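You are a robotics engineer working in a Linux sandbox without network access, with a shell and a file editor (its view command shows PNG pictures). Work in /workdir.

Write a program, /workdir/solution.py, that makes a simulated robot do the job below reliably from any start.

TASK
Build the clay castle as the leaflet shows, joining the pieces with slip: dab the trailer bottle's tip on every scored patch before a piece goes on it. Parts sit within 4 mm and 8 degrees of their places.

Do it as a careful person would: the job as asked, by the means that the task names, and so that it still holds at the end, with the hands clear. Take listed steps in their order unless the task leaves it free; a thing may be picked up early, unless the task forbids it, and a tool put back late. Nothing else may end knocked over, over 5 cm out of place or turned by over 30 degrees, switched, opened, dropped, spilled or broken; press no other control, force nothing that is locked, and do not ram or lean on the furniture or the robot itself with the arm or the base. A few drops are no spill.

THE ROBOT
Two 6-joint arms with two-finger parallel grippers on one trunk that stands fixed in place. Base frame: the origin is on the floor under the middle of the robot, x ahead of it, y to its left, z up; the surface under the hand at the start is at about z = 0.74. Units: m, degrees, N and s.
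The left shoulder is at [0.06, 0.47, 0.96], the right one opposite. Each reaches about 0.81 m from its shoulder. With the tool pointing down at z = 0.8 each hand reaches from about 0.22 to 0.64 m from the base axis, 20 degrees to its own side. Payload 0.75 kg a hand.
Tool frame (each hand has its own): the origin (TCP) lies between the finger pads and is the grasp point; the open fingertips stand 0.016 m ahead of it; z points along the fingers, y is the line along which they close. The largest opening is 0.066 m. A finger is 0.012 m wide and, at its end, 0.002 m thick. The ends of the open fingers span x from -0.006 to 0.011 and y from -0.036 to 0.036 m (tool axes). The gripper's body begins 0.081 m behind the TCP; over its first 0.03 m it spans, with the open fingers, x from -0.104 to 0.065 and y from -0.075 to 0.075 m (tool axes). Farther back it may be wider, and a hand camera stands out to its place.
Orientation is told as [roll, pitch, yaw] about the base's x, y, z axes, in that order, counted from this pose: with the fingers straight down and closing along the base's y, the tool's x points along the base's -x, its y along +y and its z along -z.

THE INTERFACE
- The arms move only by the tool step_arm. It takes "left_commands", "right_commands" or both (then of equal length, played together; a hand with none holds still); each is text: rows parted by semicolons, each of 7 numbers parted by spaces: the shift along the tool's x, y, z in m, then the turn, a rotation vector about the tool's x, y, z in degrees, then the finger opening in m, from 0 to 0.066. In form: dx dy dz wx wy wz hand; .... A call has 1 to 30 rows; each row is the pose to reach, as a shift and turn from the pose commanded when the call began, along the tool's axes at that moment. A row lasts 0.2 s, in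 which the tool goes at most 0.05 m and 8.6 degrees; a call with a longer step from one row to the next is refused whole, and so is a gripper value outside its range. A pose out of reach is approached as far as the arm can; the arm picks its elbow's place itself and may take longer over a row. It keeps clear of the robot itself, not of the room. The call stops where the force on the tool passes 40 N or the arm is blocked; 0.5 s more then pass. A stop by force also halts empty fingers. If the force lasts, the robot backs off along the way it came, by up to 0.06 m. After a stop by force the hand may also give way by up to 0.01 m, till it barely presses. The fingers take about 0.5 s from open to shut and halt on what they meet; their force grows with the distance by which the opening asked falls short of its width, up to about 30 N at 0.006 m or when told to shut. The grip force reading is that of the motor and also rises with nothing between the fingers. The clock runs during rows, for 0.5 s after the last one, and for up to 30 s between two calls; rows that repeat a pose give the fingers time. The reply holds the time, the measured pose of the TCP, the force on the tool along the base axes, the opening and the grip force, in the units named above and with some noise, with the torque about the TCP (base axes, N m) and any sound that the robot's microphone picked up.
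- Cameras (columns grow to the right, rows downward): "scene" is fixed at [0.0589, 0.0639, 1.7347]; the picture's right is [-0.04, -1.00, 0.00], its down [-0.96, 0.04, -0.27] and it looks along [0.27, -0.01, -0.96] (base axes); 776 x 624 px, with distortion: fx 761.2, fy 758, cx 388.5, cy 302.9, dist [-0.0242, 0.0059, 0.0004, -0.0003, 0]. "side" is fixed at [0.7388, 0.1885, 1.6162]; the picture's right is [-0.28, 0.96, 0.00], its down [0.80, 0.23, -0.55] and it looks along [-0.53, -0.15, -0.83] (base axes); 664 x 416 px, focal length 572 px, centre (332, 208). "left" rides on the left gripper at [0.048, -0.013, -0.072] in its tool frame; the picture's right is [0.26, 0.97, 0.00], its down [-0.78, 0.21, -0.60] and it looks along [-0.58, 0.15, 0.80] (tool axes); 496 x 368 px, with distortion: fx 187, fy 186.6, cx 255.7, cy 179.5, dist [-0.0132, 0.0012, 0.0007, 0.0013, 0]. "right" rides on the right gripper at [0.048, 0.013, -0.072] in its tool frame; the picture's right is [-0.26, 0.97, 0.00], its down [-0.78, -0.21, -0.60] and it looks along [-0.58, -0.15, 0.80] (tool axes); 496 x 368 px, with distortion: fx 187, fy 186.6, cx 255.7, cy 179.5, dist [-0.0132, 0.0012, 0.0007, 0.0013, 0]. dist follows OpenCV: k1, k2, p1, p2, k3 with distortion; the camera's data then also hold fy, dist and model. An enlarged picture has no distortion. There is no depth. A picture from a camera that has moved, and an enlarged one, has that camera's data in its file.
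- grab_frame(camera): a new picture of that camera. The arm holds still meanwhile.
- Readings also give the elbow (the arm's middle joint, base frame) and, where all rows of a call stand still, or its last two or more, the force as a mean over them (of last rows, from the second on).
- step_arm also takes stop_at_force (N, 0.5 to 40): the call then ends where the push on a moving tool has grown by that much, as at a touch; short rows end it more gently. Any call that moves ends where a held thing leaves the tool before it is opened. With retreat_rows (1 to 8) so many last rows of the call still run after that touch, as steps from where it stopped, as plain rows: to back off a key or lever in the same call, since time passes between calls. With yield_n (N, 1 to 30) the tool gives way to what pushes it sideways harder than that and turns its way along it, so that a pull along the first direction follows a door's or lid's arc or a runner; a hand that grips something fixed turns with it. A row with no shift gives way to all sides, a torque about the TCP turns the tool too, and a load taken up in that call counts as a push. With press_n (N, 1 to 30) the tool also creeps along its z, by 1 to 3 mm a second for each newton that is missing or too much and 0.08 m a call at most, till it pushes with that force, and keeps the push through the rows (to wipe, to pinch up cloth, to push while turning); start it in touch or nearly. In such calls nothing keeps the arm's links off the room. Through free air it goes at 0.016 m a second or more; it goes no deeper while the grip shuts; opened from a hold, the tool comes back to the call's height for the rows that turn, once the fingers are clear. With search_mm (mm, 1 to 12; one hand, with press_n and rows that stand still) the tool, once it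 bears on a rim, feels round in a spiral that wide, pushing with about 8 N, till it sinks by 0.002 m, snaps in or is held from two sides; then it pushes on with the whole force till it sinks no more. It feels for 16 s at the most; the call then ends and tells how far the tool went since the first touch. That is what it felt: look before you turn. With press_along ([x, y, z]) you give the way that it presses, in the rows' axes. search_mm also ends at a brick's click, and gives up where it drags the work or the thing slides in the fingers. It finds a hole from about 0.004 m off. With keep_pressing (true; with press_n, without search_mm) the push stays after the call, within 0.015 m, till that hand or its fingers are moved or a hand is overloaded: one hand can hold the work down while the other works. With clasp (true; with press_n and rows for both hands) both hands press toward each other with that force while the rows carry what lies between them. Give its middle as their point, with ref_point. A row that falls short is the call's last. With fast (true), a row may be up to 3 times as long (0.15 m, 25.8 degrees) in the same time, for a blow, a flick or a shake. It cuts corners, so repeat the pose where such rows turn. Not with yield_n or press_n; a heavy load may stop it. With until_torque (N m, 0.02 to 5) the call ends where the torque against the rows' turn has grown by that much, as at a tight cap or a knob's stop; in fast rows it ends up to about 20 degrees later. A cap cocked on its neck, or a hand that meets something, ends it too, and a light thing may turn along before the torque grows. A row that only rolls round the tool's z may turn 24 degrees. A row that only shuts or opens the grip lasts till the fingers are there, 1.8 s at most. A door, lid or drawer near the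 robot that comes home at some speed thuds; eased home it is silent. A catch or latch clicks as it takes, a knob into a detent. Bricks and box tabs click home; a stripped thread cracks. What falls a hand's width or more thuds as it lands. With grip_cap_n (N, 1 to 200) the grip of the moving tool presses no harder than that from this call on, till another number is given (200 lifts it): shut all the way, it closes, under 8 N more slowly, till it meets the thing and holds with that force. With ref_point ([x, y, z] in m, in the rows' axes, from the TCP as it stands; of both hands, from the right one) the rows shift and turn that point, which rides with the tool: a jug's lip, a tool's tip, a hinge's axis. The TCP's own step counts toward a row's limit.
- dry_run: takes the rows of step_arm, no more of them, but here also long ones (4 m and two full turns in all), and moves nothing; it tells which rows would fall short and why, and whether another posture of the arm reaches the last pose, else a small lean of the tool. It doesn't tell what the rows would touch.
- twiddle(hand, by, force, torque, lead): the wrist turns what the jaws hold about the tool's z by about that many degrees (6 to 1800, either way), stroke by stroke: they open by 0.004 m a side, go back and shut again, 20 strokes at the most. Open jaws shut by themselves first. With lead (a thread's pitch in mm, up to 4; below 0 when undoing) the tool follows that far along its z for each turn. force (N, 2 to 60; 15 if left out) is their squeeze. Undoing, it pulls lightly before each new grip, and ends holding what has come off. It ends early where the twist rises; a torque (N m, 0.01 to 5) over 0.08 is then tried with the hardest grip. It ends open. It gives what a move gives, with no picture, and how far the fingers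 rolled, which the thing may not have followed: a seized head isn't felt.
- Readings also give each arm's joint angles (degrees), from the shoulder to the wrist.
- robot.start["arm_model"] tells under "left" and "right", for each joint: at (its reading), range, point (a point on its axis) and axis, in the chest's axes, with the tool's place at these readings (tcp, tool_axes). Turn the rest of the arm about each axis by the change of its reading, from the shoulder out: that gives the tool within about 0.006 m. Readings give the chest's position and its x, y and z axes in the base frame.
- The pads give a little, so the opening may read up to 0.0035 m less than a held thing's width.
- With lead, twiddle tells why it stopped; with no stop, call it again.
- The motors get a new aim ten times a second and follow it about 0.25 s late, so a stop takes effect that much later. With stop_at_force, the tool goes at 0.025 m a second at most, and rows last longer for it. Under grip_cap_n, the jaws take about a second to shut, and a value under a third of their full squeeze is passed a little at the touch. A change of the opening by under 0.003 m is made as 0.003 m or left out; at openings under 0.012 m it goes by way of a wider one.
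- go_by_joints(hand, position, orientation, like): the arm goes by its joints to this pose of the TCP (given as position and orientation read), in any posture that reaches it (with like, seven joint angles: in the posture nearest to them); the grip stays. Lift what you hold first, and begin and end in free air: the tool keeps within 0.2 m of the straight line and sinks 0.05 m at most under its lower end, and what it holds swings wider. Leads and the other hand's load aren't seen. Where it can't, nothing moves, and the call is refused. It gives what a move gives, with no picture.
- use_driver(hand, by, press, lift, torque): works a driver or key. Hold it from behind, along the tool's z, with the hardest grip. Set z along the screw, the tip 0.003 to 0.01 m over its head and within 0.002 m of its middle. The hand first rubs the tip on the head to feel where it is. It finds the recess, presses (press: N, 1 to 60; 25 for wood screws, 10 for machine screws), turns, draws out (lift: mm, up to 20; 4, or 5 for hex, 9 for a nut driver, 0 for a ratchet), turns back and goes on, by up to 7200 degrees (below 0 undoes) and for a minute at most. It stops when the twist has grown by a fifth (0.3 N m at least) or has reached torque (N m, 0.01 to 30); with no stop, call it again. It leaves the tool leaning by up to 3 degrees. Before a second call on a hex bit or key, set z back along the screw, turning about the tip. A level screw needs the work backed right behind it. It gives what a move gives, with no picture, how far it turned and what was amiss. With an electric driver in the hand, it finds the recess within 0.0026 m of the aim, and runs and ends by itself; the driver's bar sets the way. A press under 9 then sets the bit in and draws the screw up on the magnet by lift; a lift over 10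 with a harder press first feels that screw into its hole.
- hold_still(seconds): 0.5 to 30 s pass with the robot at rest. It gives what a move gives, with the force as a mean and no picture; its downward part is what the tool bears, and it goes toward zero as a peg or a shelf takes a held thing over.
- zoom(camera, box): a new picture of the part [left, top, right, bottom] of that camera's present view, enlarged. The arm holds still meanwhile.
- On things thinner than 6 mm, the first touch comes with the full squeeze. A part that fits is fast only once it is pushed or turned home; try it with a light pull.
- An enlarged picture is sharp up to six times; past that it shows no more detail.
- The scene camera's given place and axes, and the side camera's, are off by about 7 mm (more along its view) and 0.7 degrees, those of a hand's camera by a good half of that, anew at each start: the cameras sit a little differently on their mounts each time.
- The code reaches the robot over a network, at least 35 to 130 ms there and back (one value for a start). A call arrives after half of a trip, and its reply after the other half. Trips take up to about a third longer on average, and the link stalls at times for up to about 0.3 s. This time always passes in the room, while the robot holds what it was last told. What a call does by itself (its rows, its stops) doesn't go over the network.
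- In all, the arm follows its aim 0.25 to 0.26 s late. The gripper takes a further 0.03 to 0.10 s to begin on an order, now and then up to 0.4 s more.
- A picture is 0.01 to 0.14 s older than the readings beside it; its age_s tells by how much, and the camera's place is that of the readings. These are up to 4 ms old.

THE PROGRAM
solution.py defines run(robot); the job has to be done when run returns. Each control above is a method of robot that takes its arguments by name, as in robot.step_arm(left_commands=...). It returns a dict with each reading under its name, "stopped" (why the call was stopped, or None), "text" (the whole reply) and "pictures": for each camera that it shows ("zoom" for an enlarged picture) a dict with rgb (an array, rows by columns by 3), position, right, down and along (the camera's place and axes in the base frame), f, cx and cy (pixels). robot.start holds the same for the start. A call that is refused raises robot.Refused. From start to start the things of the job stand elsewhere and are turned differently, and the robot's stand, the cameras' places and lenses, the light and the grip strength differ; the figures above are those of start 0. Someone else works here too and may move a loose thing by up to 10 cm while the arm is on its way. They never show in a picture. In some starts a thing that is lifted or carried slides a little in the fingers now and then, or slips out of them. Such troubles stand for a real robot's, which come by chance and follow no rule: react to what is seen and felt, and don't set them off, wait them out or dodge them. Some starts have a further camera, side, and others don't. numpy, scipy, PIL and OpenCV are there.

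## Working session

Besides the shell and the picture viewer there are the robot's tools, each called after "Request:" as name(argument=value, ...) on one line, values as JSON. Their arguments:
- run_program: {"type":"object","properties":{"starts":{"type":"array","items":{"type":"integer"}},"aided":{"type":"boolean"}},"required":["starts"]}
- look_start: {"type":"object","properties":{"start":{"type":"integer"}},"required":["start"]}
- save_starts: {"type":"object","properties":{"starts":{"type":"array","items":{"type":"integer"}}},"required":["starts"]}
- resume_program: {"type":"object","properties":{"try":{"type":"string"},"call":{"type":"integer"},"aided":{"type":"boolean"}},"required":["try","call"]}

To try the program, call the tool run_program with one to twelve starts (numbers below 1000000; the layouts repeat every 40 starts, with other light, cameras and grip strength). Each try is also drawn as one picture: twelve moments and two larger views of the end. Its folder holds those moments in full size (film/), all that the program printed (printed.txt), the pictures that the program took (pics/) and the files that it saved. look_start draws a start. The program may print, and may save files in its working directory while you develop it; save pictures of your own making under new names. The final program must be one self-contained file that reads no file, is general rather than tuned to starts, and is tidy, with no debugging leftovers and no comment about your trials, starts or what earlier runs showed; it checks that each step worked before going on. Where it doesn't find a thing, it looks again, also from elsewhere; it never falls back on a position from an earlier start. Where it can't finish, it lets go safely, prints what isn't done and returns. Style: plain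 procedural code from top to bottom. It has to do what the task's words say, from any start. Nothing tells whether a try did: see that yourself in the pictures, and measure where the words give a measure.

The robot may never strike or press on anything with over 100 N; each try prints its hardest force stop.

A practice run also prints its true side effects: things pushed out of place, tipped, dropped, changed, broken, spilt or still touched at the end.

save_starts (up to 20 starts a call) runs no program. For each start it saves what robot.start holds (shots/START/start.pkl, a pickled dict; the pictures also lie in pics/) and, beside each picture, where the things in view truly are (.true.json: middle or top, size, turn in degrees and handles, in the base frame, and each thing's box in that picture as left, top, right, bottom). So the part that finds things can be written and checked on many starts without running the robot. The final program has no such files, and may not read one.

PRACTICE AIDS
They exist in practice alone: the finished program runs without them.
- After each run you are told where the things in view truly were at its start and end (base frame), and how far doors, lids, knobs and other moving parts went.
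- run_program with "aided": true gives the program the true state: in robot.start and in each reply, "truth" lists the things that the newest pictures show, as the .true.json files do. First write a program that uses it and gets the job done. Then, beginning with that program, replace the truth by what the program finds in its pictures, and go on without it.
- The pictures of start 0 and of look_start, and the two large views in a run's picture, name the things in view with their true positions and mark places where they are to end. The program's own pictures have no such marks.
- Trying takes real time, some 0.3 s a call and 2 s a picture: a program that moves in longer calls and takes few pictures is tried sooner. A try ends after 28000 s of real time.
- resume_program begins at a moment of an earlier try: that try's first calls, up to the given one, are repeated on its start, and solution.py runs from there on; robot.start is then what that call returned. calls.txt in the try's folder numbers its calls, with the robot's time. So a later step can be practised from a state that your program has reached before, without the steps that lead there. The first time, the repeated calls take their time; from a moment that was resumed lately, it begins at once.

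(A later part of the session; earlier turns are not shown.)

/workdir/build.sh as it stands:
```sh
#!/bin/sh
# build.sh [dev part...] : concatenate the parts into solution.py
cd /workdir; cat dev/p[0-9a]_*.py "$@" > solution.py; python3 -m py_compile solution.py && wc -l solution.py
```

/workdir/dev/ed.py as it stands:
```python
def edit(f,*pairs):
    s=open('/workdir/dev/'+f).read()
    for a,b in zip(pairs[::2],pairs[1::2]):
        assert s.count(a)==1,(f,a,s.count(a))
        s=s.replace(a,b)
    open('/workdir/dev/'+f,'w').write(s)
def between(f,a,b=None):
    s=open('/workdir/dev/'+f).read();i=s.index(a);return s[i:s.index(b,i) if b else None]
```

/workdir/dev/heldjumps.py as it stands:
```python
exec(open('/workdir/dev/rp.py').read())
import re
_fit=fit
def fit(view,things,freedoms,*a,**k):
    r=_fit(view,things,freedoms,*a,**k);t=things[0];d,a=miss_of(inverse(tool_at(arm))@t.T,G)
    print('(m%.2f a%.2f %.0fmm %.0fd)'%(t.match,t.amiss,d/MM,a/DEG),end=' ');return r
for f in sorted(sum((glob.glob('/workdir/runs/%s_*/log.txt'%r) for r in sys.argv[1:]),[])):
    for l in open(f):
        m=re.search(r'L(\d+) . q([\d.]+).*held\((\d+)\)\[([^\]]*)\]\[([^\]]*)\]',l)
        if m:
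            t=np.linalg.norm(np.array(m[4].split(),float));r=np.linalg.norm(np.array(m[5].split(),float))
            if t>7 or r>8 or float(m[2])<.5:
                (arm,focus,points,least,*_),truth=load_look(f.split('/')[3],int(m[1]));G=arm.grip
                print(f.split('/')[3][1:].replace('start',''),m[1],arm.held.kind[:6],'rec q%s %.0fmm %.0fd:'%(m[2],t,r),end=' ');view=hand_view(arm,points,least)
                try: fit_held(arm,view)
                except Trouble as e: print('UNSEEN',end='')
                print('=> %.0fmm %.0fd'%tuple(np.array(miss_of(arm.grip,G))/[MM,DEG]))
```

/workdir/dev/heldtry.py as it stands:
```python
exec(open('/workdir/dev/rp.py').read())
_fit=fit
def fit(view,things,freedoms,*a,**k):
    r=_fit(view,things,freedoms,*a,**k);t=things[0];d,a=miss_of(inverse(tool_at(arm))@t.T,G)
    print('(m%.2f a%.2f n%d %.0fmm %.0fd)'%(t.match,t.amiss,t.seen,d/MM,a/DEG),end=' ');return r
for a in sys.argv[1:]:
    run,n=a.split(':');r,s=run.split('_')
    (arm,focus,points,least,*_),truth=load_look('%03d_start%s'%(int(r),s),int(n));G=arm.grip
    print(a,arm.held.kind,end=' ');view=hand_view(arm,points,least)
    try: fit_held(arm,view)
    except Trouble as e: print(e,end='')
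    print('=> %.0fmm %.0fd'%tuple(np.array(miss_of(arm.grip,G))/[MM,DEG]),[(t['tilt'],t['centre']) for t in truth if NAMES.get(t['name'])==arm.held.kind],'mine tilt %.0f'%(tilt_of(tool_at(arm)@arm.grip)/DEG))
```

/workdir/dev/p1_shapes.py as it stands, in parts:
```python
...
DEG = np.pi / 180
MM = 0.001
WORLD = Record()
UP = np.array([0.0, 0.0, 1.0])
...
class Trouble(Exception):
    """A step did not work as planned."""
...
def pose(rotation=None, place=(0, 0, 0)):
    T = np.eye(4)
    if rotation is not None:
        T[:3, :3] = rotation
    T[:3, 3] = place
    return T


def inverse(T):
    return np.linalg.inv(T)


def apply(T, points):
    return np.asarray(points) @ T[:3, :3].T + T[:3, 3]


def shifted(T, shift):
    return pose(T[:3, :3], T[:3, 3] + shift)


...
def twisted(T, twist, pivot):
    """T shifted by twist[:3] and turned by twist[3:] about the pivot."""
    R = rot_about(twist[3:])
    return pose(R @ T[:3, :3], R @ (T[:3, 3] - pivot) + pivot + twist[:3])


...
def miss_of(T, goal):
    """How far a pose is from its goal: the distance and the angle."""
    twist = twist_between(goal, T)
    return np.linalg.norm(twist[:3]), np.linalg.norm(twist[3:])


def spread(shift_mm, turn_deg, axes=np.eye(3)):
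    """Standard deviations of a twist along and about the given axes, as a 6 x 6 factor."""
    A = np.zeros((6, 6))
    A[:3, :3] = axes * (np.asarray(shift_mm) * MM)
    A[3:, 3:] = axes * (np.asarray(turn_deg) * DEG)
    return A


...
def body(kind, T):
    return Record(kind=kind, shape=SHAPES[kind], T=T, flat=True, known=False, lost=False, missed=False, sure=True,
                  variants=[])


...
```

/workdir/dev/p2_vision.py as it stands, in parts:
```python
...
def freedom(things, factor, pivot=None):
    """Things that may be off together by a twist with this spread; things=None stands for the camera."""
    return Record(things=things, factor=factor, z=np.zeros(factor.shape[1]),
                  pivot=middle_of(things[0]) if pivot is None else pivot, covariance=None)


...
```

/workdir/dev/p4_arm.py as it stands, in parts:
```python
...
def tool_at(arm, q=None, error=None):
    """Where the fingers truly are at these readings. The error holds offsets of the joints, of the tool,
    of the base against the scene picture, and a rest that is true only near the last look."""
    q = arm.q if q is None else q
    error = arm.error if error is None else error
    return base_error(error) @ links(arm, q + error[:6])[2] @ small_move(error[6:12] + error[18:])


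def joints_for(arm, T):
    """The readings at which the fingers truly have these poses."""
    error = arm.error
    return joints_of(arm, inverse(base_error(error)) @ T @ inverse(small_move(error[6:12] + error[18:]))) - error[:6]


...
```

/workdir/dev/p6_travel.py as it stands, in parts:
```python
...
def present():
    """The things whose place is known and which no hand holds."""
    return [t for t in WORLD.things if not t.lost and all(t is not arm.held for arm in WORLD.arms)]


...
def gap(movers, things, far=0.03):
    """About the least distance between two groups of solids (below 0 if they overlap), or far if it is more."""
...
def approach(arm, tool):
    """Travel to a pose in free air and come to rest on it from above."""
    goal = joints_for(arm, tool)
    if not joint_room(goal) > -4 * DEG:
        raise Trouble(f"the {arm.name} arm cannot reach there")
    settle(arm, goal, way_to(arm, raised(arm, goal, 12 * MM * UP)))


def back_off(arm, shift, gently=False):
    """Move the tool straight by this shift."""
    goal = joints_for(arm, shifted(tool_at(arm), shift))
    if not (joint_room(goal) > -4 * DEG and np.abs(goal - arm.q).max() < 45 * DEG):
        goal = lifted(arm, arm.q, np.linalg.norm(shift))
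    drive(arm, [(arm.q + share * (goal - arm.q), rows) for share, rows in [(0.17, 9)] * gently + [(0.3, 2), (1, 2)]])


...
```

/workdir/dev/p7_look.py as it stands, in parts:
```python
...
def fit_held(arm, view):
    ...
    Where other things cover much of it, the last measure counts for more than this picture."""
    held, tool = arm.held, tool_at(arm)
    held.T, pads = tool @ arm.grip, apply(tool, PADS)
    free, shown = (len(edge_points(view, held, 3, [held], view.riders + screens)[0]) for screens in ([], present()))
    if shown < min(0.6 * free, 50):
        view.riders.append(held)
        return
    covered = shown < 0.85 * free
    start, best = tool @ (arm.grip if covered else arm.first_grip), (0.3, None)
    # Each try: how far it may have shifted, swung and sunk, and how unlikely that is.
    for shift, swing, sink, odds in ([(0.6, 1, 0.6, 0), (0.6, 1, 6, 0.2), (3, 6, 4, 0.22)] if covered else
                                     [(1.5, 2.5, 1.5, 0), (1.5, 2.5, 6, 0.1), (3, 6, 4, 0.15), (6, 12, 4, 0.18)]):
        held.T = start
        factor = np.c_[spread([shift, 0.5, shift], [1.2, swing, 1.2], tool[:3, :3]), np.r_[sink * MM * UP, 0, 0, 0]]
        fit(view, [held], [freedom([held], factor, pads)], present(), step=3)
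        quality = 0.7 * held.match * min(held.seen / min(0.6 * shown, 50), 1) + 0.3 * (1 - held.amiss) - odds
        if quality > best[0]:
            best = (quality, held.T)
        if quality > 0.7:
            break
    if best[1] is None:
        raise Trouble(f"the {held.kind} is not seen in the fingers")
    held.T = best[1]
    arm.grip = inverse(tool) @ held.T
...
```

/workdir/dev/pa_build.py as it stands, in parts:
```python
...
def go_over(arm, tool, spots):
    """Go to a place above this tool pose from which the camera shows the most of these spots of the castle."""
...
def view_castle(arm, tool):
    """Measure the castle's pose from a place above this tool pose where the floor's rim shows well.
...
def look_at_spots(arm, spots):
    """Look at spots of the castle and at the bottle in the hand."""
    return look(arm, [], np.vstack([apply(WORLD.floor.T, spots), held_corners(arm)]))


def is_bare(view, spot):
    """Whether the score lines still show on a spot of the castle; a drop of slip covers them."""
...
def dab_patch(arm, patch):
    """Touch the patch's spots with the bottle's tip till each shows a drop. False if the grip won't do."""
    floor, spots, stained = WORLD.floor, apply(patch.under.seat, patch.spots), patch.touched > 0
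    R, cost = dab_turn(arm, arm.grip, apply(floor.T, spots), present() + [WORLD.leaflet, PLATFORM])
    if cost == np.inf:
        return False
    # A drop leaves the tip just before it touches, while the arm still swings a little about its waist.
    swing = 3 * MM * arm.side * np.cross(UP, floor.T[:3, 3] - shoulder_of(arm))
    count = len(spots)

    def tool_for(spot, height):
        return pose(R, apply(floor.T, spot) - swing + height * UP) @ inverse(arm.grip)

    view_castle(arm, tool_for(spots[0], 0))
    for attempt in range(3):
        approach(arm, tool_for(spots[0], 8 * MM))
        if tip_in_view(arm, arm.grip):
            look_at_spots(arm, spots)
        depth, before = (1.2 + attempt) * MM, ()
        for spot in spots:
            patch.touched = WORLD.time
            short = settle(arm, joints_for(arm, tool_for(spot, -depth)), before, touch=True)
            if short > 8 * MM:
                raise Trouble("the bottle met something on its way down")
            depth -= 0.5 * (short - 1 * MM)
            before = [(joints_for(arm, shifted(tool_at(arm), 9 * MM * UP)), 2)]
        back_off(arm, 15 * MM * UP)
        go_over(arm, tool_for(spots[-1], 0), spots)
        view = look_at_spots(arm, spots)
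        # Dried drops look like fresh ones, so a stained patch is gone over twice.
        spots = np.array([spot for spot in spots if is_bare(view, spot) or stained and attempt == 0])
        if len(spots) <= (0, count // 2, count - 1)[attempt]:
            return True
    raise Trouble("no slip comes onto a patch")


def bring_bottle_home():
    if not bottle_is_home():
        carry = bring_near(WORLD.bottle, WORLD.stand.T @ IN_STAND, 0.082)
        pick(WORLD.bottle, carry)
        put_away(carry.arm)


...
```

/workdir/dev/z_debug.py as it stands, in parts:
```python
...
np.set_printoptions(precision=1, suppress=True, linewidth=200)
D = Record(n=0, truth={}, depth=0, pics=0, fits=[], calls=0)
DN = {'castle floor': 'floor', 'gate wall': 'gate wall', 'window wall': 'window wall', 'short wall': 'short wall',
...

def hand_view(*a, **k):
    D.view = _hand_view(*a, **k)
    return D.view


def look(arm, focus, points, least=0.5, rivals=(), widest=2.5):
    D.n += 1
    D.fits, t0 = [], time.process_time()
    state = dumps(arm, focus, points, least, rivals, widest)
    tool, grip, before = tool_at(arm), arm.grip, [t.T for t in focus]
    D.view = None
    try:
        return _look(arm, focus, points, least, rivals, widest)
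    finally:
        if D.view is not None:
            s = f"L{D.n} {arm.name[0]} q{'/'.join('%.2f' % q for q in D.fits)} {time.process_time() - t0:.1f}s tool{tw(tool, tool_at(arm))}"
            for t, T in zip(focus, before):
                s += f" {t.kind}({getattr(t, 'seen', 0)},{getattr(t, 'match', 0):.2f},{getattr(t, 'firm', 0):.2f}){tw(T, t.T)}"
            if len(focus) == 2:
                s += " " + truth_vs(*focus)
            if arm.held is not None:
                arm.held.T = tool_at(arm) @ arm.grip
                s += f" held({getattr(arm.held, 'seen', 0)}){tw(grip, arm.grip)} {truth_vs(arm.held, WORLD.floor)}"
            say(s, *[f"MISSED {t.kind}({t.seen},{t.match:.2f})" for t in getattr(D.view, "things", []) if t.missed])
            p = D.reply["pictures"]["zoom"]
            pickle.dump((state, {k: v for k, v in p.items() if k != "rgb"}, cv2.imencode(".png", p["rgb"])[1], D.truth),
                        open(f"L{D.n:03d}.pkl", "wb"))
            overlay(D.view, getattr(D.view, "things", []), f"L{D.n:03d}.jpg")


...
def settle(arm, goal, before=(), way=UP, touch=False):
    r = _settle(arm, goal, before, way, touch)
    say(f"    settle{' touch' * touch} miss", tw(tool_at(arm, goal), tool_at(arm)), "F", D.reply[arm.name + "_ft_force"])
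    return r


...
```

```bash
cd /workdir/dev; export OMP_NUM_THREADS=1; grep -n "bottle but its tip" p1_shapes.py; python3 - <<'E'
from ed import *
old=between('p7_look.py','    start, best = tool @ (arm.grip if covered','        quality = 0.7 * held.match')
edit('p7_look.py',old,'''    start, best, shift = tool @ (arm.grip if covered else arm.first_grip), (0.35, None), 0.6 if covered else 1.5
    # Each try: the swing that it starts from, how far it may have shifted, swung and sunk, and how unlikely that is.
    tries = [(0, shift, 1.7 * shift, shift, 0), (0, shift, 1.7 * shift, 6, 0.1 + 0.1 * covered)]
    tries += [(swung, 2, 4, 3, 0.15 + 0.07 * covered) for swung in (0, 9, -9, 18, -18, 27, -27, 36, -36)]
    for swung, shift, swing, sink, odds in tries:
        held.T = twisted(start, np.r_[0, 0, 0, swung * DEG * tool[:3, 1]], pads)
        factor = np.c_[spread([shift, 0.5, shift], [1.2, swing, 1.2], tool[:3, :3]), np.r_[sink * MM * UP, 0, 0, 0]]
        fit(view, [held], [freedom([held], factor, pads)], present(), step=3)
''')
old=between('pa_build.py','    count = len(spots)\n','def bring_bottle_home')
edit('pa_build.py',old,'''
    def tool_for(spot, height):
        return pose(R, apply(floor.T, spot) - swing + height * UP) @ inverse(arm.grip)

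    spots = np.array(sorted(spots, key=lambda spot: -gap([body("bottle but its tip", tool_for(spot, 0) @ arm.grip)],
                                                         [floor], 9 * MM)))
    view_castle(arm, tool_for(spots[0], 0))
    for attempt in range(3):
        approach(arm, tool_for(spots[0], 8 * MM))
        look_at_spots(arm, spots)
        depth, before = (1.2 + attempt) * MM, ()
        for spot in spots:
            patch.touched = WORLD.time
            short = settle(arm, joints_for(arm, tool_for(spot, -depth)), before, touch=True)
            if short > 8 * MM:
                raise Trouble("the bottle met something on its way down")
            depth -= 0.5 * (short - 1 * MM)
            before = [(joints_for(arm, shifted(tool_at(arm), 9 * MM * UP)), 2)]
        grip = arm.first_grip
        back_off(arm, 15 * MM * UP)
        go_over(arm, tool_for(spots[-1], 0), spots)
        view = look_at_spots(arm, spots)
        if miss_of(grip, arm.first_grip)[1] > 6 * DEG:
            raise Trouble("the bottle has swung in the fingers")
        # Dried drops look like fresh ones, so a stained patch is gone over twice.
        bare = sum(is_bare(view, spot) for spot in spots) + (stained and attempt == 0)
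        if bare <= (0, len(spots) // 2, len(spots) - 1)[attempt]:
            return True
    raise Trouble("no slip comes onto a patch")


''')
E
python3 heldtry.py 48_3072:{82,83,84,88,89} | cut -c1-400; (python3 heldbench.py - short | tail -1;  python3 heldjumps.py 041 042 045 048 | sed 's/:.*=>/ =>/') & python3 heldbench.py - tower,cone,spire,turret,roof,gate,window | grep new; wait
```

```text
204:    "bottle but its tip": solid(bottle(0)[:2] + [lathed([(2.2, 11), (4.8, 54)], 12)]),
48_3072:82 bottle (m0.56 a0.50 n254 4mm 3d) (m0.55 a0.53 n258 5mm 3d) (m0.55 a0.52 n254 4mm 3d) (m0.76 a0.54 n254 38mm 23d) (m0.55 a0.48 n247 9mm 7d) (m0.71 a0.27 n254 41mm 26d) (m0.54 a0.51 n244 11mm 8d) (m0.76 a0.27 n255 42mm 26d) (m0.46 a0.58 n272 16mm 11d) (m0.69 a0.36 n258 45mm 28d) (m0.51 a0.58 n249 51mm 33d) => 42mm 26d [(37, [0.517, -0.004, 0.856])] mine tilt 39
48_3072:83 bottle (m0.55 a0.51 n247 2mm 1d) (m0.51 a0.55 n247 1mm 0d) (m0.50 a0.55 n248 1mm 0d) (m0.64 a0.53 n246 41mm 25d) (m0.50 a0.56 n240 8mm 6d) (m0.76 a0.31 n246 43mm 28d) (m0.48 a0.54 n268 19mm 14d) (m0.73 a0.35 n248 45mm 28d) (m0.43 a0.65 n232 43mm 26d) (m0.77 a0.26 n247 45mm 29d) (m0.48 a0.60 n236 50mm 32d) => 45mm 29d [(35, [0.496, -0.017, 0.856])] mine tilt 37
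48_3072:84 bottle (m0.48 a0.58 n254 1mm 0d) (m0.49 a0.56 n251 1mm 1d) (m0.49 a0.56 n253 2mm 1d) (m0.64 a0.50 n249 41mm 25d) (m0.50 a0.54 n247 5mm 4d) (m0.74 a0.21 n251 45mm 28d) (m0.49 a0.52 n265 17mm 13d) (m0.76 a0.28 n251 46mm 29d) (m0.48 a0.59 n239 36mm 21d) (m0.73 a0.31 n251 47mm 29d) (m0.41 a0.63 n241 52mm 33d) => 45mm 28d [(35, [0.496, -0.017, 0.841])] mine tilt 36
48_3072:88 bottle (m0.45 a0.57 n251 1mm 1d) (m0.48 a0.55 n245 1mm 1d) (m0.47 a0.55 n248 1mm 1d) (m0.53 a0.53 n241 10mm 8d) (m0.46 a0.56 n278 7mm 6d) (m0.78 a0.41 n248 47mm 30d) (m0.46 a0.57 n273 11mm 8d) (m0.79 a0.25 n246 50mm 32d) (m0.43 a0.61 n236 36mm 20d) (m0.79 a0.25 n246 50mm 32d) (m0.41 a0.57 n230 50mm 29d) => 50mm 32d [(29, [0.493, -0.369, 0.911])] mine tilt 33
48_3072:89 bottle (m0.50 a0.51 n249 1mm 1d) (m0.49 a0.51 n251 0mm 0d) (m0.49 a0.51 n249 0mm 0d) (m0.48 a0.55 n242 4mm 3d) (m0.46 a0.53 n268 15mm 11d) (m0.71 a0.35 n247 44mm 28d) (m0.48 a0.49 n273 17mm 13d) (m0.74 a0.33 n246 48mm 30d) (m0.42 a0.58 n237 38mm 22d) (m0.73 a0.34 n247 49mm 30d) (m0.49 a0.51 n236 51mm 32d) => 48mm 30d [(26, [0.493, -0.368, 0.914])] mine tilt 30
short wall new 316 xy med 0.94 p90 1.94 >3:11 >5:1 | z med 1.19 p90 2.49 >3:11 >5:0 tilt>3: 3 unseen 0
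41_120 75 bottle rec q0.93 7mm 2d => 7mm 2d
45_2049 61 short  rec q0.42 16mm 6d => 12mm 11d
45_2049 64 short  rec q0.62 15mm 21d => 2mm 4d
45_2049 65 short  rec q0.37 3mm 2d => 11mm 15d
45_2049 66 short  rec q0.39 4mm 2d => 4mm 2d
45_2049 67 short  rec q0.39 1mm 1d => 1mm 1d
45_2049 68 short  rec q0.39 1mm 1d => 0mm 0d
45_2049 69 short  rec q0.38 2mm 2d => 2mm 2d
45_2049 70 short  rec q0.38 1mm 1d => 1mm 1d
45_2064 100 turret rec q0.84 10mm 7d => 10mm 7d
45_2072 180 tower rec q0.87 19mm 16d => 19mm 16d
45_2072 181 tower rec q0.83 17mm 14d => 18mm 16d
45_2072 207 tower rec q0.68 17mm 16d => 5mm 2d
45_2072 208 tower rec q0.86 23mm 21d => 23mm 20d
45_2072 209 tower rec q0.70 22mm 19d => 22mm 18d
45_2075 42 bottle rec q0.85 8mm 3d => 8mm 2d
45_2108 77 gate w rec q0.76 8mm 2d => 7mm 2d
48_3005 109 roof rec q0.29 0mm 0d => 0mm 0d
cone new 231 xy med 0.93 p90 1.56 >3:0 >5:0 | z med 0.59 p90 1.35 >3:2 >5:0 tilt>3: 2 unseen 0
gate wall new 142 xy med 0.75 p90 1.37 >3:0 >5:0 | z med 0.77 p90 1.57 >3:0 >5:0 tilt>3: 0 unseen 0
roof new 145 xy med 0.66 p90 1.33 >3:0 >5:0 | z med 0.98 p90 1.57 >3:0 >5:0 tilt>3: 0 unseen 0
spire new 124 xy med 0.80 p90 1.30 >3:0 >5:0 | z med 0.64 p90 1.33 >3:0 >5:0 tilt>3: 0 unseen 0
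tower new 268 xy med 0.93 p90 1.96 >3:0 >5:0 | z med 1.15 p90 1.94 >3:5 >5:0 tilt>3: 0 unseen 0
turret new 125 xy med 0.90 p90 1.60 >3:1 >5:0 | z med 1.15 p90 1.92 >3:1 >5:0 tilt>3: 0 unseen 0
window wall new 163 xy med 0.70 p90 1.32 >3:0 >5:0 | z med 0.60 p90 1.30 >3:0 >5:0 tilt>3: 0 unseen 0
```

```bash
cd /workdir/dev; export OMP_NUM_THREADS=1; python3 - <<'E'
from ed import *
old=between('p7_look.py','    # Each try: the swing that it starts from','    for swung, shift, swing, sink, odds in tries')
edit('p7_look.py',old,'''    # Each try: the swing that it starts from, how far it may have shifted, swung and sunk, and what speaks against it.
    # A wall shows only edge on, so that wrong poses fit it more easily.
    odds = 0.06 + 0.09 * ("wall" in held.kind) + 0.06 * covered
    tries = [(0, shift, 1.7 * shift, shift, 0), (0, shift, 1.7 * shift, 6, 0.8 * odds)]
    tries += [(swung, 2, 4, 3, odds) for swung in (0, 9, -9, 18, -18, 27, -27, 36, -36)]
''')
edit('z_debug.py','''def hand_view(*a, **k):''','''_fit = fit


def fit(view, things, *a, **k):
    r = _fit(view, things, *a, **k)
    if len(things) == 1 and any(things[0] is arm.held for arm in WORLD.arms):
        D.held.append(0.7 * things[0].match + 0.3 * (1 - things[0].amiss))
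    return r


def hand_view(*a, **k):''',
'D.fits, t0 = [], time.process_time()','D.fits, D.held, t0 = [], [], time.process_time()',
'''for q in D.fits)} {time''','''for q in D.fits)} h{'%.2f' % D.held[0] if D.held else ''}{'/%.2f' % max(D.held[1:]) if D.held[1:] else ''} {time''',
'D = Record(n=0,','D = Record(held=[], n=0,')
E
sed -i 's/q(\[\\d.\]+).\*held/q([\\d.]*).*held/' heldbench.py heldjumps.py; sed -i 's/ or float(m\[2\])<.5//' heldjumps.py
(python3 heldjumps.py 041 042 045 048 | sed 's/:.*=>/ =>/' | grep -v 2049) & python3 heldbench.py - tower,cone,spire,turret,roof | grep new; wait; cd ..; ./build.sh dev/z_debug.py; awk 'length>120' dev/p[0-9a]_*.py | wc -l
```

```text
41_120 75 bottle rec q0.93 7mm 2d => 7mm 2d
45_2064 100 turret rec q0.84 10mm 7d => 10mm 7d
45_2072 180 tower rec q0.87 19mm 16d => 19mm 16d
45_2072 181 tower rec q0.83 17mm 14d => 18mm 16d
45_2072 207 tower rec q0.68 17mm 16d => 6mm 4d
45_2072 208 tower rec q0.86 23mm 21d => 23mm 20d
45_2072 209 tower rec q0.70 22mm 19d => 22mm 19d
45_2075 42 bottle rec q0.85 8mm 3d => 8mm 2d
45_2108 77 gate w rec q0.76 8mm 2d => 7mm 2d
cone new 231 xy med 0.93 p90 1.54 >3:0 >5:0 | z med 0.59 p90 1.34 >3:1 >5:0 tilt>3: 3 unseen 0
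roof new 145 xy med 0.68 p90 1.36 >3:0 >5:0 | z med 0.95 p90 1.52 >3:0 >5:0 tilt>3: 0 unseen 0
spire new 124 xy med 0.80 p90 1.30 >3:0 >5:0 | z med 0.65 p90 1.36 >3:0 >5:0 tilt>3: 1 unseen 0
tower new 268 xy med 0.93 p90 2.00 >3:0 >5:0 | z med 1.14 p90 1.88 >3:5 >5:0 tilt>3: 0 unseen 0
turret new 125 xy med 0.90 p90 1.70 >3:1 >5:0 | z med 1.20 p90 2.12 >3:5 >5:0 tilt>3: 5 unseen 0
2759 solution.py
1
```

Request:
run_program(starts=[4009,4032,4020,4010,4024,4003,4014,4026,4031,4036])

```text
start 4009: the program ran to its end; ended at 1707 s after 812 calls; force stops 1, the hardest at 40 N; side effects: scoring tool was pushed out of place; castle gate is still touched; picture: runs/049_start4009/film.png
truly, at the start (base frame, m): castle floor middle [0.538, 0.031, 0.753], turned -76.0 degrees; gate wall middle [0.473, 0.22, 0.776], turned -90.0 degrees; window wall middle [0.545, 0.205, 0.776], turned -90.0 degrees; short wall middle [0.639, 0.294, 0.763], turned 5.0 degrees; round tower middle [0.537, 0.349, 0.783], turned -112.0 degrees; cone roof middle [0.377, -0.149, 0.769], turned -77.0 degrees; short wall middle [0.369, 0.165, 0.776], turned 134.0 degrees; round tower middle [0.364, 0.22, 0.783], turned -42.0 degrees; cone roof middle [0.389, -0.26, 0.769], turned 74.0 degrees; battlement roof middle [0.525, -0.148, 0.758], turned -90.0 degrees; square turret middle [0.437, 0.112, 0.762], turned -109.0 degrees; pyramid spire middle [0.369, 0.074, 0.765], turned 154.0 degrees; slip trailer bottle middle [0.495, -0.255, 0.829], turned -90.0 degrees; trailer stand middle [0.495, -0.255, 0.786], turned -90.0 degrees; clay pieces board middle [0.465, 0.03, 0.744], turned -90.0 degrees; wire scoring tool middle [0.619, 0.309, 0.746], turned -86.0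 degrees
truly, at the end (base frame, m): castle floor middle [0.628, 0.362, 0.755], turned -25.0 degrees; gate wall middle [0.625, 0.351, 0.843], turned 157.0 degrees; window wall middle [0.639, 0.391, 0.788], turned -24.0 degrees; short wall middle [0.659, 0.349, 0.789], turned -117.0 degrees; round tower middle [0.536, 0.341, 0.783], turned -117.0 degrees; cone roof middle [0.378, -0.15, 0.769], turned -77.0 degrees; short wall middle [0.595, 0.385, 0.787], turned 66.0 degrees; round tower middle [0.365, 0.219, 0.783], turned -42.0 degrees; cone roof middle [0.39, -0.261, 0.769], turned 74.0 degrees; battlement roof middle [0.526, -0.149, 0.758], turned -90.0 degrees; square turret middle [0.438, 0.111, 0.762], turned -109.0 degrees; pyramid spire middle [0.37, 0.073, 0.765], turned 154.0 degrees; wire scoring tool middle [0.672, 0.314, 0.746], turned -78.0 degrees; wooden spoon middle [0.684, 0.466, 0.748], turned -76.0 degrees; large clay slab middle [0.779, 0.355, 0.756], turned -85.0 degrees; slip brush middle [0.618, 0.52, 0.746], turned -93.0 degrees
384 s: the short wall is not seen on the castle
457 s: the gate wall does not settle on its place
720 s: the gate wall does not settle on its place
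766 s: the gate wall met something on its way down
804 s: the gate wall met something on its way down
1142 s: the gate wall met something on its way down
1178 s: the gate wall met something on its way down
1218 s: the gate wall met something on its way down
1254 s: the gate wall met something on its way down
1616 s: the gate wall does not settle on its place
1659 s: the gate wall met something on its way down
1707 s: the left arm stopped: stopped in row 14 (left hand): the force on the tool passed its limit at 40 N (the readings are from after the stop); the commanded pose is now the measured one

start 4032: the program ran to its end; ended at 1438 s after 629 calls; force stops 0; side effects: none; picture: runs/049_start4032/film.png
truly, at the start (base frame, m): castle floor middle [0.514, -0.026, 0.753], turned -176.0 degrees; gate wall middle [0.473, 0.12, 0.776], turned -90.0 degrees; window wall middle [0.545, 0.105, 0.776], turned -90.0 degrees; short wall middle [0.369, 0.126, 0.776], turned -161.0 degrees; round tower middle [0.521, 0.258, 0.783], turned 164.0 degrees; cone roof middle [0.377, -0.178, 0.769], turned -74.0 degrees; short wall middle [0.634, 0.193, 0.757], turned 97.0 degrees; round tower middle [0.416, 0.222, 0.783], turned -92.0 degrees; cone roof middle [0.497, -0.155, 0.769], turned 162.0 degrees; battlement roof middle [0.525, -0.248, 0.758], turned -90.0 degrees; square turret middle [0.377, 0.018, 0.762], turned -23.0 degrees; pyramid spire middle [0.421, -0.328, 0.765], turned -115.0 degrees; slip trailer bottle middle [0.495, -0.355, 0.829], turned -90.0 degrees; trailer stand middle [0.495, -0.355, 0.786], turned -90.0 degrees; clay pieces board middle [0.465, -0.07, 0.744], turned -90.0 degrees; castle leaflet middle [0.722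, -0.09, 0.873], turned -90.0 degrees
truly, at the end (base frame, m): castle floor middle [0.519, -0.025, 0.753], turned -176.0 degrees; gate wall middle [0.436, 0.08, 0.776], turned -121.0 degrees; window wall middle [0.521, -0.053, 0.786], turned -176.0 degrees; short wall middle [0.369, 0.126, 0.776], turned -161.0 degrees; round tower middle [0.521, 0.258, 0.783], turned 164.0 degrees; cone roof middle [0.377, -0.178, 0.769], turned -74.0 degrees; short wall middle [0.558, -0.027, 0.786], turned -86.0 degrees; round tower middle [0.416, 0.222, 0.783], turned -92.0 degrees; cone roof middle [0.497, -0.155, 0.769], turned 162.0 degrees; battlement roof middle [0.526, -0.248, 0.758], turned -89.0 degrees; square turret middle [0.377, 0.018, 0.762], turned -23.0 degrees; pyramid spire middle [0.418, -0.329, 0.765], turned -115.0 degrees; slip trailer bottle middle [0.469, -0.264, 0.768], turned -166.0 degrees; trailer stand middle [0.499, -0.365, 0.786], turned -86.0 degrees; clay pieces board middle [0.465, -0.07, 0.744], turned -90.0 degrees; castle leaflet middle [0.722, -0.09, 0.873], turned -90.0 degrees
447 s: the fingers did not close on the short wall
480 s: the short wall is not where it seemed to lie
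512 s: the short wall is not where the left hand expected it
739 s: the bottle met something on its way down
826 s: the short wall is not where it seemed to lie
900 s: the short wall is not where it seemed to lie
964 s: the short wall is not where it seemed to lie
1014 s: the short wall is not where it seemed to lie
1246 s: the stand is not where the right hand expected it
1334 s: the right hand could only lay down what it held
1401 s: no grasp takes the bottle to its place
1437 s: no grasp takes the bottle to its place

start 4020: the program ran to its end; ended at 1181 s after 490 calls; force stops 0; side effects: none; picture: runs/049_start4020/film.png
truly, at the start (base frame, m): castle floor middle [0.445, -0.156, 0.753], turned 92.0 degrees; gate wall middle [0.423, 0.07, 0.776], turned -90.0 degrees; window wall middle [0.495, 0.055, 0.776], turned -90.0 degrees; short wall middle [0.322, 0.112, 0.776], turned 14.0 degrees; round tower middle [0.573, 0.205, 0.768], turned 102.0 degrees; cone roof middle [0.33, -0.251, 0.769], turned -20.0 degrees; short wall middle [0.304, 0.15, 0.776], turned -122.0 degrees; round tower middle [0.373, 0.197, 0.783], turned 121.0 degrees; cone roof middle [0.309, -0.413, 0.769], turned -99.0 degrees; battlement roof middle [0.461, -0.319, 0.758], turned -12.0 degrees; square turret middle [0.348, 0.03, 0.762], turned 155.0 degrees; pyramid spire middle [0.304, -0.168, 0.765], turned -18.0 degrees; slip trailer bottle middle [0.445, -0.405, 0.829], turned -90.0 degrees; trailer stand middle [0.445, -0.405, 0.786], turned -90.0 degrees; clay pieces board middle [0.415, -0.12, 0.744], turned -90.0 degrees; castle leaflet middle [0.672, -0.14, 0.873], turned -90.0 degrees
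truly, at the end (base frame, m): castle floor middle [0.416, -0.154, 0.753], turned 107.0 degrees; gate wall middle [0.423, 0.07, 0.776], turned -90.0 degrees; window wall middle [0.388, -0.161, 0.786], turned -73.0 degrees; short wall middle [0.42, -0.19, 0.786], turned -165.0 degrees; round tower middle [0.573, 0.205, 0.768], turned 102.0 degrees; cone roof middle [0.33, -0.251, 0.769], turned -20.0 degrees; short wall middle [0.401, -0.121, 0.786], turned -165.0 degrees; round tower middle [0.373, 0.197, 0.783], turned 121.0 degrees; cone roof middle [0.309, -0.413, 0.769], turned -99.0 degrees; battlement roof middle [0.461, -0.319, 0.758], turned -12.0 degrees; square turret middle [0.348, 0.03, 0.762], turned 155.0 degrees; pyramid spire middle [0.304, -0.168, 0.765], turned -18.0 degrees; wire scoring tool middle [0.568, 0.159, 0.746], turned -86.0 degrees; wooden spoon middle [0.605, 0.299, 0.748], turned -85.0 degrees; slip brush middle [0.568, 0.37, 0.746], turned -93.0 degrees; clay pieces board middle [0.415, -0.12, 0.744], turned -90.0 degrees
372 s: the short wall is not seen on the castle
430 s: the short wall is not where it seemed to lie
450 s: the short wall is not where the left hand expected it
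624 s: the bottle has swung in the fingers
728 s: the right hand could only lay down what it held
795 s: the bottle is not where it seemed to lie
857 s: the bottle is not where it seemed to lie
986 s: the bottle is not where the right hand expected it
1038 s: the bottle is not where the right hand expected it
1070 s: the fingers did not close on the bottle
1128 s: the short wall is not where it seemed to lie
1181 s: the short wall is not where it seemed to lie

start 4010: the program ran to its end; ended at 1223 s after 695 calls; force stops 0; side effects: none; picture: runs/049_start4010/film.png
truly, at the start (base frame, m): castle floor middle [0.523, -0.095, 0.753], turned -90.0 degrees; gate wall middle [0.478, 0.095, 0.776], turned -90.0 degrees; window wall middle [0.55, 0.08, 0.776], turned -90.0 degrees; short wall middle [0.522, 0.198, 0.776], turned 144.0 degrees; round tower middle [0.355, -0.045, 0.783], turned -95.0 degrees; cone roof middle [0.41, -0.184, 0.769], turned -13.0 degrees; short wall middle [0.45, 0.214, 0.776], turned -6.0 degrees; round tower middle [0.366, 0.061, 0.783], turned 162.0 degrees; cone roof middle [0.405, -0.405, 0.769], turned -70.0 degrees; battlement roof middle [0.509, -0.26, 0.758], turned 79.0 degrees; square turret middle [0.393, 0.151, 0.762], turned -45.0 degrees; pyramid spire middle [0.362, -0.117, 0.765], turned -58.0 degrees; clay pieces board middle [0.47, -0.095, 0.744], turned -90.0 degrees; slip trailer bottle middle [0.5, -0.38, 0.829], turned -90.0 degrees; wire scoring tool middle [0.623, 0.159, 0.746], turned -86.0 degrees; trailer stand middle [0.5, -0.38, 0.786], turned -90.0 degrees
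truly, at the end (base frame, m): castle floor middle [0.501, -0.16, 0.753], turned -92.0 degrees; gate wall middle [0.485, -0.159, 0.786], turned -92.0 degrees; window wall middle [0.531, -0.16, 0.786], turned -92.0 degrees; short wall middle [0.508, -0.123, 0.786], turned -5.0 degrees; round tower middle [0.511, -0.093, 0.794], turned -127.0 degrees; cone roof middle [0.51, -0.092, 0.85], turned 86.0 degrees; short wall middle [0.505, -0.198, 0.786], turned 176.0 degrees; round tower middle [0.505, -0.229, 0.793], turned -156.0 degrees; cone roof middle [0.506, -0.228, 0.849], turned -121.0 degrees; battlement roof middle [0.507, -0.161, 0.823], turned -92.0 degrees; square turret middle [0.508, -0.161, 0.838], turned -92.0 degrees; pyramid spire middle [0.508, -0.16, 0.869], turned -92.0 degrees; slip trailer bottle middle [0.498, -0.382, 0.829], turned -93.0 degrees; trailer stand middle [0.498, -0.381, 0.786], turned -91.0 degrees; black engobe brush middle [0.618, 0.6, 0.746], turned -88.0 degrees
629 s: the roof does not settle on its place

start 4024: the program ran to its end; ended at 1154 s after 628 calls; force stops 0; side effects: none; picture: runs/049_start4024/film.png
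truly, at the start (base frame, m): castle floor middle [0.469, -0.02, 0.753], turned -90.0 degrees; gate wall middle [0.423, 0.17, 0.776], turned -90.0 degrees; window wall middle [0.495, 0.155, 0.776], turned -90.0 degrees; short wall middle [0.315, 0.029, 0.776], turned -13.0 degrees; round tower middle [0.575, 0.252, 0.769], turned -89.0 degrees; cone roof middle [0.315, -0.114, 0.769], turned 127.0 degrees; short wall middle [0.449, 0.267, 0.776], turned -161.0 degrees; round tower middle [0.403, 0.355, 0.758], turned 176.0 degrees; cone roof middle [0.321, -0.318, 0.769], turned -164.0 degrees; battlement roof middle [0.367, -0.207, 0.758], turned 37.0 degrees; square turret middle [0.328, 0.251, 0.762], turned -59.0 degrees; pyramid spire middle [0.335, -0.017, 0.765], turned -91.0 degrees; slip trailer bottle middle [0.445, -0.305, 0.829], turned -90.0 degrees; clay pieces board middle [0.415, -0.02, 0.744], turned -90.0 degrees; trailer stand middle [0.445, -0.305, 0.786], turned -90.0 degrees; wire scoring tool middle [0.571, 0.259, 0.746], turned -86.0 degrees
truly, at the end (base frame, m): castle floor middle [0.47, -0.018, 0.753], turned -89.0 degrees; gate wall middle [0.454, -0.02, 0.786], turned -89.0 degrees; window wall middle [0.501, -0.018, 0.786], turned -88.0 degrees; short wall middle [0.477, 0.02, 0.786], turned 0.0 degrees; round tower middle [0.476, 0.05, 0.793], turned -140.0 degrees; cone roof middle [0.476, 0.051, 0.849], turned 115.0 degrees; short wall middle [0.476, -0.055, 0.786], turned 1.0 degrees; round tower middle [0.477, -0.086, 0.793], turned 92.0 degrees; cone roof middle [0.477, -0.086, 0.849], turned 150.0 degrees; battlement roof middle [0.477, -0.018, 0.824], turned -89.0 degrees; square turret middle [0.477, -0.018, 0.838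], turned -179.0 degrees; pyramid spire middle [0.478, -0.017, 0.869], turned -89.0 degrees; slip trailer bottle middle [0.44, -0.308, 0.829], turned -81.0 degrees; black engobe brush middle [0.568, 0.7, 0.746], turned -88.0 degrees; trailer stand middle [0.443, -0.307, 0.786], turned -91.0 degrees; slip brush middle [0.568, 0.47, 0.746], turned -93.0 degrees

start 4003: the program ran to its end; ended at 978 s after 560 calls; force stops 0; side effects: none; picture: runs/049_start4003/film.png
truly, at the start (base frame, m): castle floor middle [0.476, -0.177, 0.753], turned -90.0 degrees; gate wall middle [0.432, 0.013, 0.776], turned -90.0 degrees; window wall middle [0.504, -0.002, 0.776], turned -90.0 degrees; short wall middle [0.446, 0.134, 0.776], turned 51.0 degrees; round tower middle [0.32, -0.008, 0.783], turned -97.0 degrees; cone roof middle [0.311, -0.145, 0.769], turned -2.0 degrees; short wall middle [0.38, -0.18, 0.776], turned 119.0 degrees; round tower middle [0.342, 0.087, 0.783], turned 176.0 degrees; cone roof middle [0.33, -0.47, 0.769], turned 34.0 degrees; battlement roof middle [0.338, -0.293, 0.758], turned 90.0 degrees; square turret middle [0.53, -0.31, 0.762], turned -64.0 degrees; pyramid spire middle [0.433, -0.38, 0.765], turned 15.0 degrees; slip trailer bottle middle [0.451, -0.462, 0.829], turned -90.0 degrees; trailer stand middle [0.451, -0.462, 0.786], turned -90.0 degrees; clay pieces board middle [0.422, -0.177, 0.744], turned -90.0 degrees; castle leaflet middle [0.672, -0.19, 0.873], turned -90.0 degrees
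truly, at the end (base frame, m): castle floor middle [0.474, -0.177, 0.753], turned -90.0 degrees; gate wall middle [0.458, -0.176, 0.786], turned -91.0 degrees; window wall middle [0.504, -0.178, 0.786], turned -91.0 degrees; short wall middle [0.481, -0.214, 0.786], turned 178.0 degrees; round tower middle [0.482, -0.111, 0.793], turned 122.0 degrees; cone roof middle [0.481, -0.11, 0.849], turned 28.0 degrees; short wall middle [0.48, -0.14, 0.786], turned 179.0 degrees; round tower middle [0.48, -0.246, 0.793], turned -152.0 degrees; cone roof middle [0.481, -0.246, 0.849], turned 33.0 degrees; battlement roof middle [0.481, -0.178, 0.823], turned 90.0 degrees; square turret middle [0.481, -0.178, 0.838], turned -90.0 degrees; pyramid spire middle [0.482, -0.176, 0.869], turned 0.0 degrees; slip trailer bottle middle [0.449, -0.46, 0.829], turned -81.0 degrees; trailer stand middle [0.45, -0.461, 0.786], turned -91.0 degrees; black engobe brush middle [0.568, 0.55, 0.746], turned -88.0 degrees
663 s: the right hand lost its hold
720 s: the right hand lost its hold

start 4014: the program ran to its end; ended at 1288 s after 704 calls; force stops 0; side effects: none; picture: runs/049_start4014/film.png
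truly, at the start (base frame, m): castle floor middle [0.468, -0.02, 0.753], turned -90.0 degrees; gate wall middle [0.423, 0.17, 0.776], turned -90.0 degrees; window wall middle [0.495, 0.155, 0.776], turned -90.0 degrees; short wall middle [0.393, -0.122, 0.776], turned 3.0 degrees; round tower middle [0.489, 0.302, 0.783], turned 28.0 degrees; cone roof middle [0.31, -0.315, 0.769], turned 122.0 degrees; short wall middle [0.342, 0.271, 0.776], turned 18.0 degrees; round tower middle [0.328, -0.061, 0.783], turned -89.0 degrees; cone roof middle [0.325, -0.216, 0.769], turned -10.0 degrees; battlement roof middle [0.496, -0.192, 0.758], turned -149.0 degrees; square turret middle [0.331, 0.008, 0.762], turned -73.0 degrees; pyramid spire middle [0.308, 0.15, 0.765], turned 177.0 degrees; slip trailer bottle middle [0.445, -0.305, 0.829], turned -90.0 degrees; clay pieces board middle [0.415, -0.02, 0.744], turned -90.0 degrees; trailer stand middle [0.445, -0.305, 0.786], turned -90.0 degrees; wire scoring tool middle [0.573, 0.259, 0.746], turned -86.0 degrees
truly, at the end (base frame, m): castle floor middle [0.461, -0.023, 0.753], turned -88.0 degrees; gate wall middle [0.445, -0.025, 0.786], turned -87.0 degrees; window wall middle [0.49, -0.022, 0.786], turned -88.0 degrees; short wall middle [0.466, 0.013, 0.787], turned 1.0 degrees; round tower middle [0.469, -0.092, 0.794], turned -7.0 degrees; cone roof middle [0.469, -0.091, 0.85], turned -70.0 degrees; short wall middle [0.469, -0.06, 0.786], turned 1.0 degrees; round tower middle [0.465, 0.045, 0.793], turned -148.0 degrees; cone roof middle [0.465, 0.045, 0.849], turned -23.0 degrees; battlement roof middle [0.467, -0.025, 0.824], turned -89.0 degrees; square turret middle [0.468, -0.024, 0.839],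 turned 1.0 degrees; pyramid spire middle [0.468, -0.024, 0.87], turned 92.0 degrees; slip trailer bottle middle [0.442, -0.308, 0.829], turned -86.0 degrees; black engobe brush middle [0.568, 0.7, 0.746], turned -88.0 degrees; trailer stand middle [0.443, -0.306, 0.786], turned -91.0 degrees; slip brush middle [0.568, 0.47, 0.746], turned -93.0 degrees
675 s: the turret met nothing where it should
764 s: the right hand could only lay down what it held
1162 s: the cone is not where the right hand expected it

start 4026: the program ran to its end; ended at 1496 s after 773 calls; force stops 0; side effects: none; picture: runs/049_start4026/film.png
truly, at the start (base frame, m): castle floor middle [0.468, -0.12, 0.753], turned -90.0 degrees; gate wall middle [0.423, 0.07, 0.776], turned -90.0 degrees; window wall middle [0.495, 0.055, 0.776], turned -90.0 degrees; short wall middle [0.411, 0.145, 0.776], turned -52.0 degrees; round tower middle [0.357, 0.106, 0.783], turned -17.0 degrees; cone roof middle [0.32, -0.244, 0.769], turned 139.0 degrees; short wall middle [0.459, 0.036, 0.776], turned -44.0 degrees; round tower middle [0.379, 0.267, 0.757], turned -177.0 degrees; cone roof middle [0.338, -0.386, 0.769], turned -15.0 degrees; battlement roof middle [0.411, -0.287, 0.758], turned -2.0 degrees; square turret middle [0.307, -0.026, 0.762], turned -122.0 degrees; pyramid spire middle [0.31, -0.122, 0.765], turned -102.0 degrees; slip trailer bottle middle [0.445, -0.405, 0.829], turned -90.0 degrees; clay pieces board middle [0.415, -0.12, 0.744], turned -90.0 degrees; wire scoring tool middle [0.573, 0.159, 0.746], turned -86.0 degrees; trailer stand middle [0.445, -0.405, 0.786], turned -90.0 degrees
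truly, at the end (base frame, m): castle floor middle [0.51, -0.364, 0.753], turned -102.0 degrees; gate wall middle [0.495, -0.36, 0.786], turned -103.0 degrees; window wall middle [0.54, -0.369, 0.786], turned -103.0 degrees; short wall middle [0.509, -0.402, 0.786], turned 168.0 degrees; round tower middle [0.531, -0.298, 0.793], turned -178.0 degrees; cone roof middle [0.503, -0.431, 0.849], turned -53.0 degrees; short wall middle [0.525, -0.329, 0.786], turned -13.0 degrees; round tower middle [0.504, -0.432, 0.793], turned 112.0 degrees; cone roof middle [0.531, -0.298, 0.849], turned -42.0 degrees; battlement roof middle [0.517, -0.365, 0.823], turned 77.0 degrees; square turret middle [0.518, -0.365, 0.838], turned 167.0 degrees; pyramid spire middle [0.519, -0.364, 0.869], turned -103.0 degrees; slip trailer bottle middle [0.434, -0.414, 0.829], turned -90.0 degrees; trailer stand middle [0.432, -0.414, 0.786], turned -95.0 degrees; black engobe brush middle [0.568, 0.6, 0.746], turned -88.0 degrees; slip brush middle [0.568, 0.37, 0.746], turned -93.0 degrees
truly, parts that move: right table drawer slides from 0 (shut) to 320 (open) mm: 0 at the start, 0 to 0 on the way, 0 at the end
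499 s: the roof is not where the right hand expected it
557 s: the roof does not settle on its place
636 s: the roof does not settle on its place

start 4031: the program ran to its end; ended at 1409 s after 709 calls; force stops 0; side effects: none; picture: runs/049_start4031/film.png
truly, at the start (base frame, m): castle floor middle [0.468, -0.02, 0.753], turned -90.0 degrees; gate wall middle [0.423, 0.17, 0.776], turned -90.0 degrees; window wall middle [0.495, 0.155, 0.776], turned -90.0 degrees; short wall middle [0.308, 0.005, 0.776], turned 131.0 degrees; round tower middle [0.332, 0.302, 0.783], turned -28.0 degrees; cone roof middle [0.318, -0.151, 0.769], turned 0.0 degrees; short wall middle [0.365, 0.081, 0.776], turned -136.0 degrees; round tower middle [0.513, 0.278, 0.783], turned -152.0 degrees; cone roof middle [0.338, -0.282, 0.769], turned 5.0 degrees; battlement roof middle [0.475, -0.198, 0.758], turned -90.0 degrees; square turret middle [0.554, 0.212, 0.759], turned -102.0 degrees; pyramid spire middle [0.329, -0.075, 0.765], turned 56.0 degrees; slip trailer bottle middle [0.445, -0.305, 0.829], turned -90.0 degrees; clay pieces board middle [0.415, -0.02, 0.744], turned -90.0 degrees; trailer stand middle [0.445, -0.305, 0.786], turned -90.0 degrees; wire scoring tool middle [0.573, 0.259, 0.746], turned -84.0 degrees
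truly, at the end (base frame, m): castle floor middle [0.456, -0.023, 0.753], turned -89.0 degrees; gate wall middle [0.44, -0.024, 0.786], turned 92.0 degrees; window wall middle [0.487, -0.022, 0.786], turned -88.0 degrees; short wall middle [0.464, -0.061, 0.786], turned 1.0 degrees; round tower middle [0.464, -0.093, 0.794], turned -73.0 degrees; cone roof middle [0.462, 0.045, 0.849], turned 167.0 degrees; short wall middle [0.463, 0.013, 0.786], turned 1.0 degrees; round tower middle [0.462, 0.044, 0.793], turned 74.0 degrees; cone roof middle [0.464, -0.092, 0.85], turned -26.0 degrees; battlement roof middle [0.463, -0.022, 0.823], turned 91.0 degrees; square turret middle [0.464, -0.023, 0.837], turned -179.0 degrees; pyramid spire middle [0.463, -0.023, 0.869], turned 90.0 degrees; slip trailer bottle middle [0.444, -0.309, 0.829], turned -90.0 degrees; black engobe brush middle [0.568, 0.7, 0.746], turned -88.0 degrees; trailer stand middle [0.443, -0.308, 0.786], turned -90.0 degrees; slip brush middle [0.568, 0.47, 0.746], turned -93.0 degrees
truly, parts that move: right table drawer slides from 0 (shut) to 320 (open) mm: 0 at the start, 0 to 0 on the way, 0 at the end
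430 s: the slip for the gate wall has dried

start 4036: the program ran to its end; ended at 1072 s after 595 calls; force stops 0; side effects: none; picture: runs/049_start4036/film.png
truly, at the start (base frame, m): castle floor middle [0.418, -0.02, 0.753], turned -90.0 degrees; gate wall middle [0.373, 0.17, 0.776], turned -90.0 degrees; window wall middle [0.445, 0.155, 0.776], turned -90.0 degrees; short wall middle [0.349, -0.051, 0.776], turned -75.0 degrees; round tower middle [0.273, 0.189, 0.783], turned -131.0 degrees; cone roof middle [0.305, -0.155, 0.769], turned -90.0 degrees; short wall middle [0.285, 0.037, 0.776], turned 142.0 degrees; round tower middle [0.333, 0.289, 0.783], turned 83.0 degrees; cone roof middle [0.344, -0.226, 0.769], turned 107.0 degrees; battlement roof middle [0.455, -0.166, 0.758], turned -177.0 degrees; square turret middle [0.255, -0.285, 0.762], turned -133.0 degrees; pyramid spire middle [0.319, 0.104, 0.765], turned 94.0 degrees; slip trailer bottle middle [0.395, -0.305, 0.829], turned -90.0 degrees; trailer stand middle [0.395, -0.305, 0.786], turned -90.0 degrees; clay pieces board middle [0.365, -0.02, 0.744], turned -90.0 degrees; castle leaflet middle [0.622, -0.04, 0.873], turned -90.0 degrees
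truly, at the end (base frame, m): castle floor middle [0.413, -0.017, 0.753], turned -90.0 degrees; gate wall middle [0.397, -0.017, 0.786], turned -89.0 degrees; window wall middle [0.442, -0.016, 0.786], turned 90.0 degrees; short wall middle [0.419, 0.022, 0.786], turned -1.0 degrees; round tower middle [0.419, -0.085, 0.793], turned -129.0 degrees; cone roof middle [0.42, 0.051, 0.849], turned 80.0 degrees; short wall middle [0.42, -0.053, 0.786], turned -2.0 degrees; round tower middle [0.42, 0.05, 0.793], turned -81.0 degrees; cone roof middle [0.419, -0.085, 0.849], turned 47.0 degrees; battlement roof middle [0.419, -0.018, 0.823], turned 89.0 degrees; square turret middle [0.419, -0.018, 0.838], turned 180.0 degrees; pyramid spire middle [0.419, -0.018, 0.869], turned 0.0 degrees; slip trailer bottle middle [0.394, -0.305, 0.829], turned -83.0 degrees; black engobe brush middle [0.518, 0.7, 0.746], turned -88.0 degrees; slip brush middle [0.518, 0.47, 0.746], turned -93.0 degrees; trailer stand middle [0.395, -0.305, 0.786], turned -90.0 degrees
632 s: the right hand lost its hold
952 s: the right hand lost its hold
```

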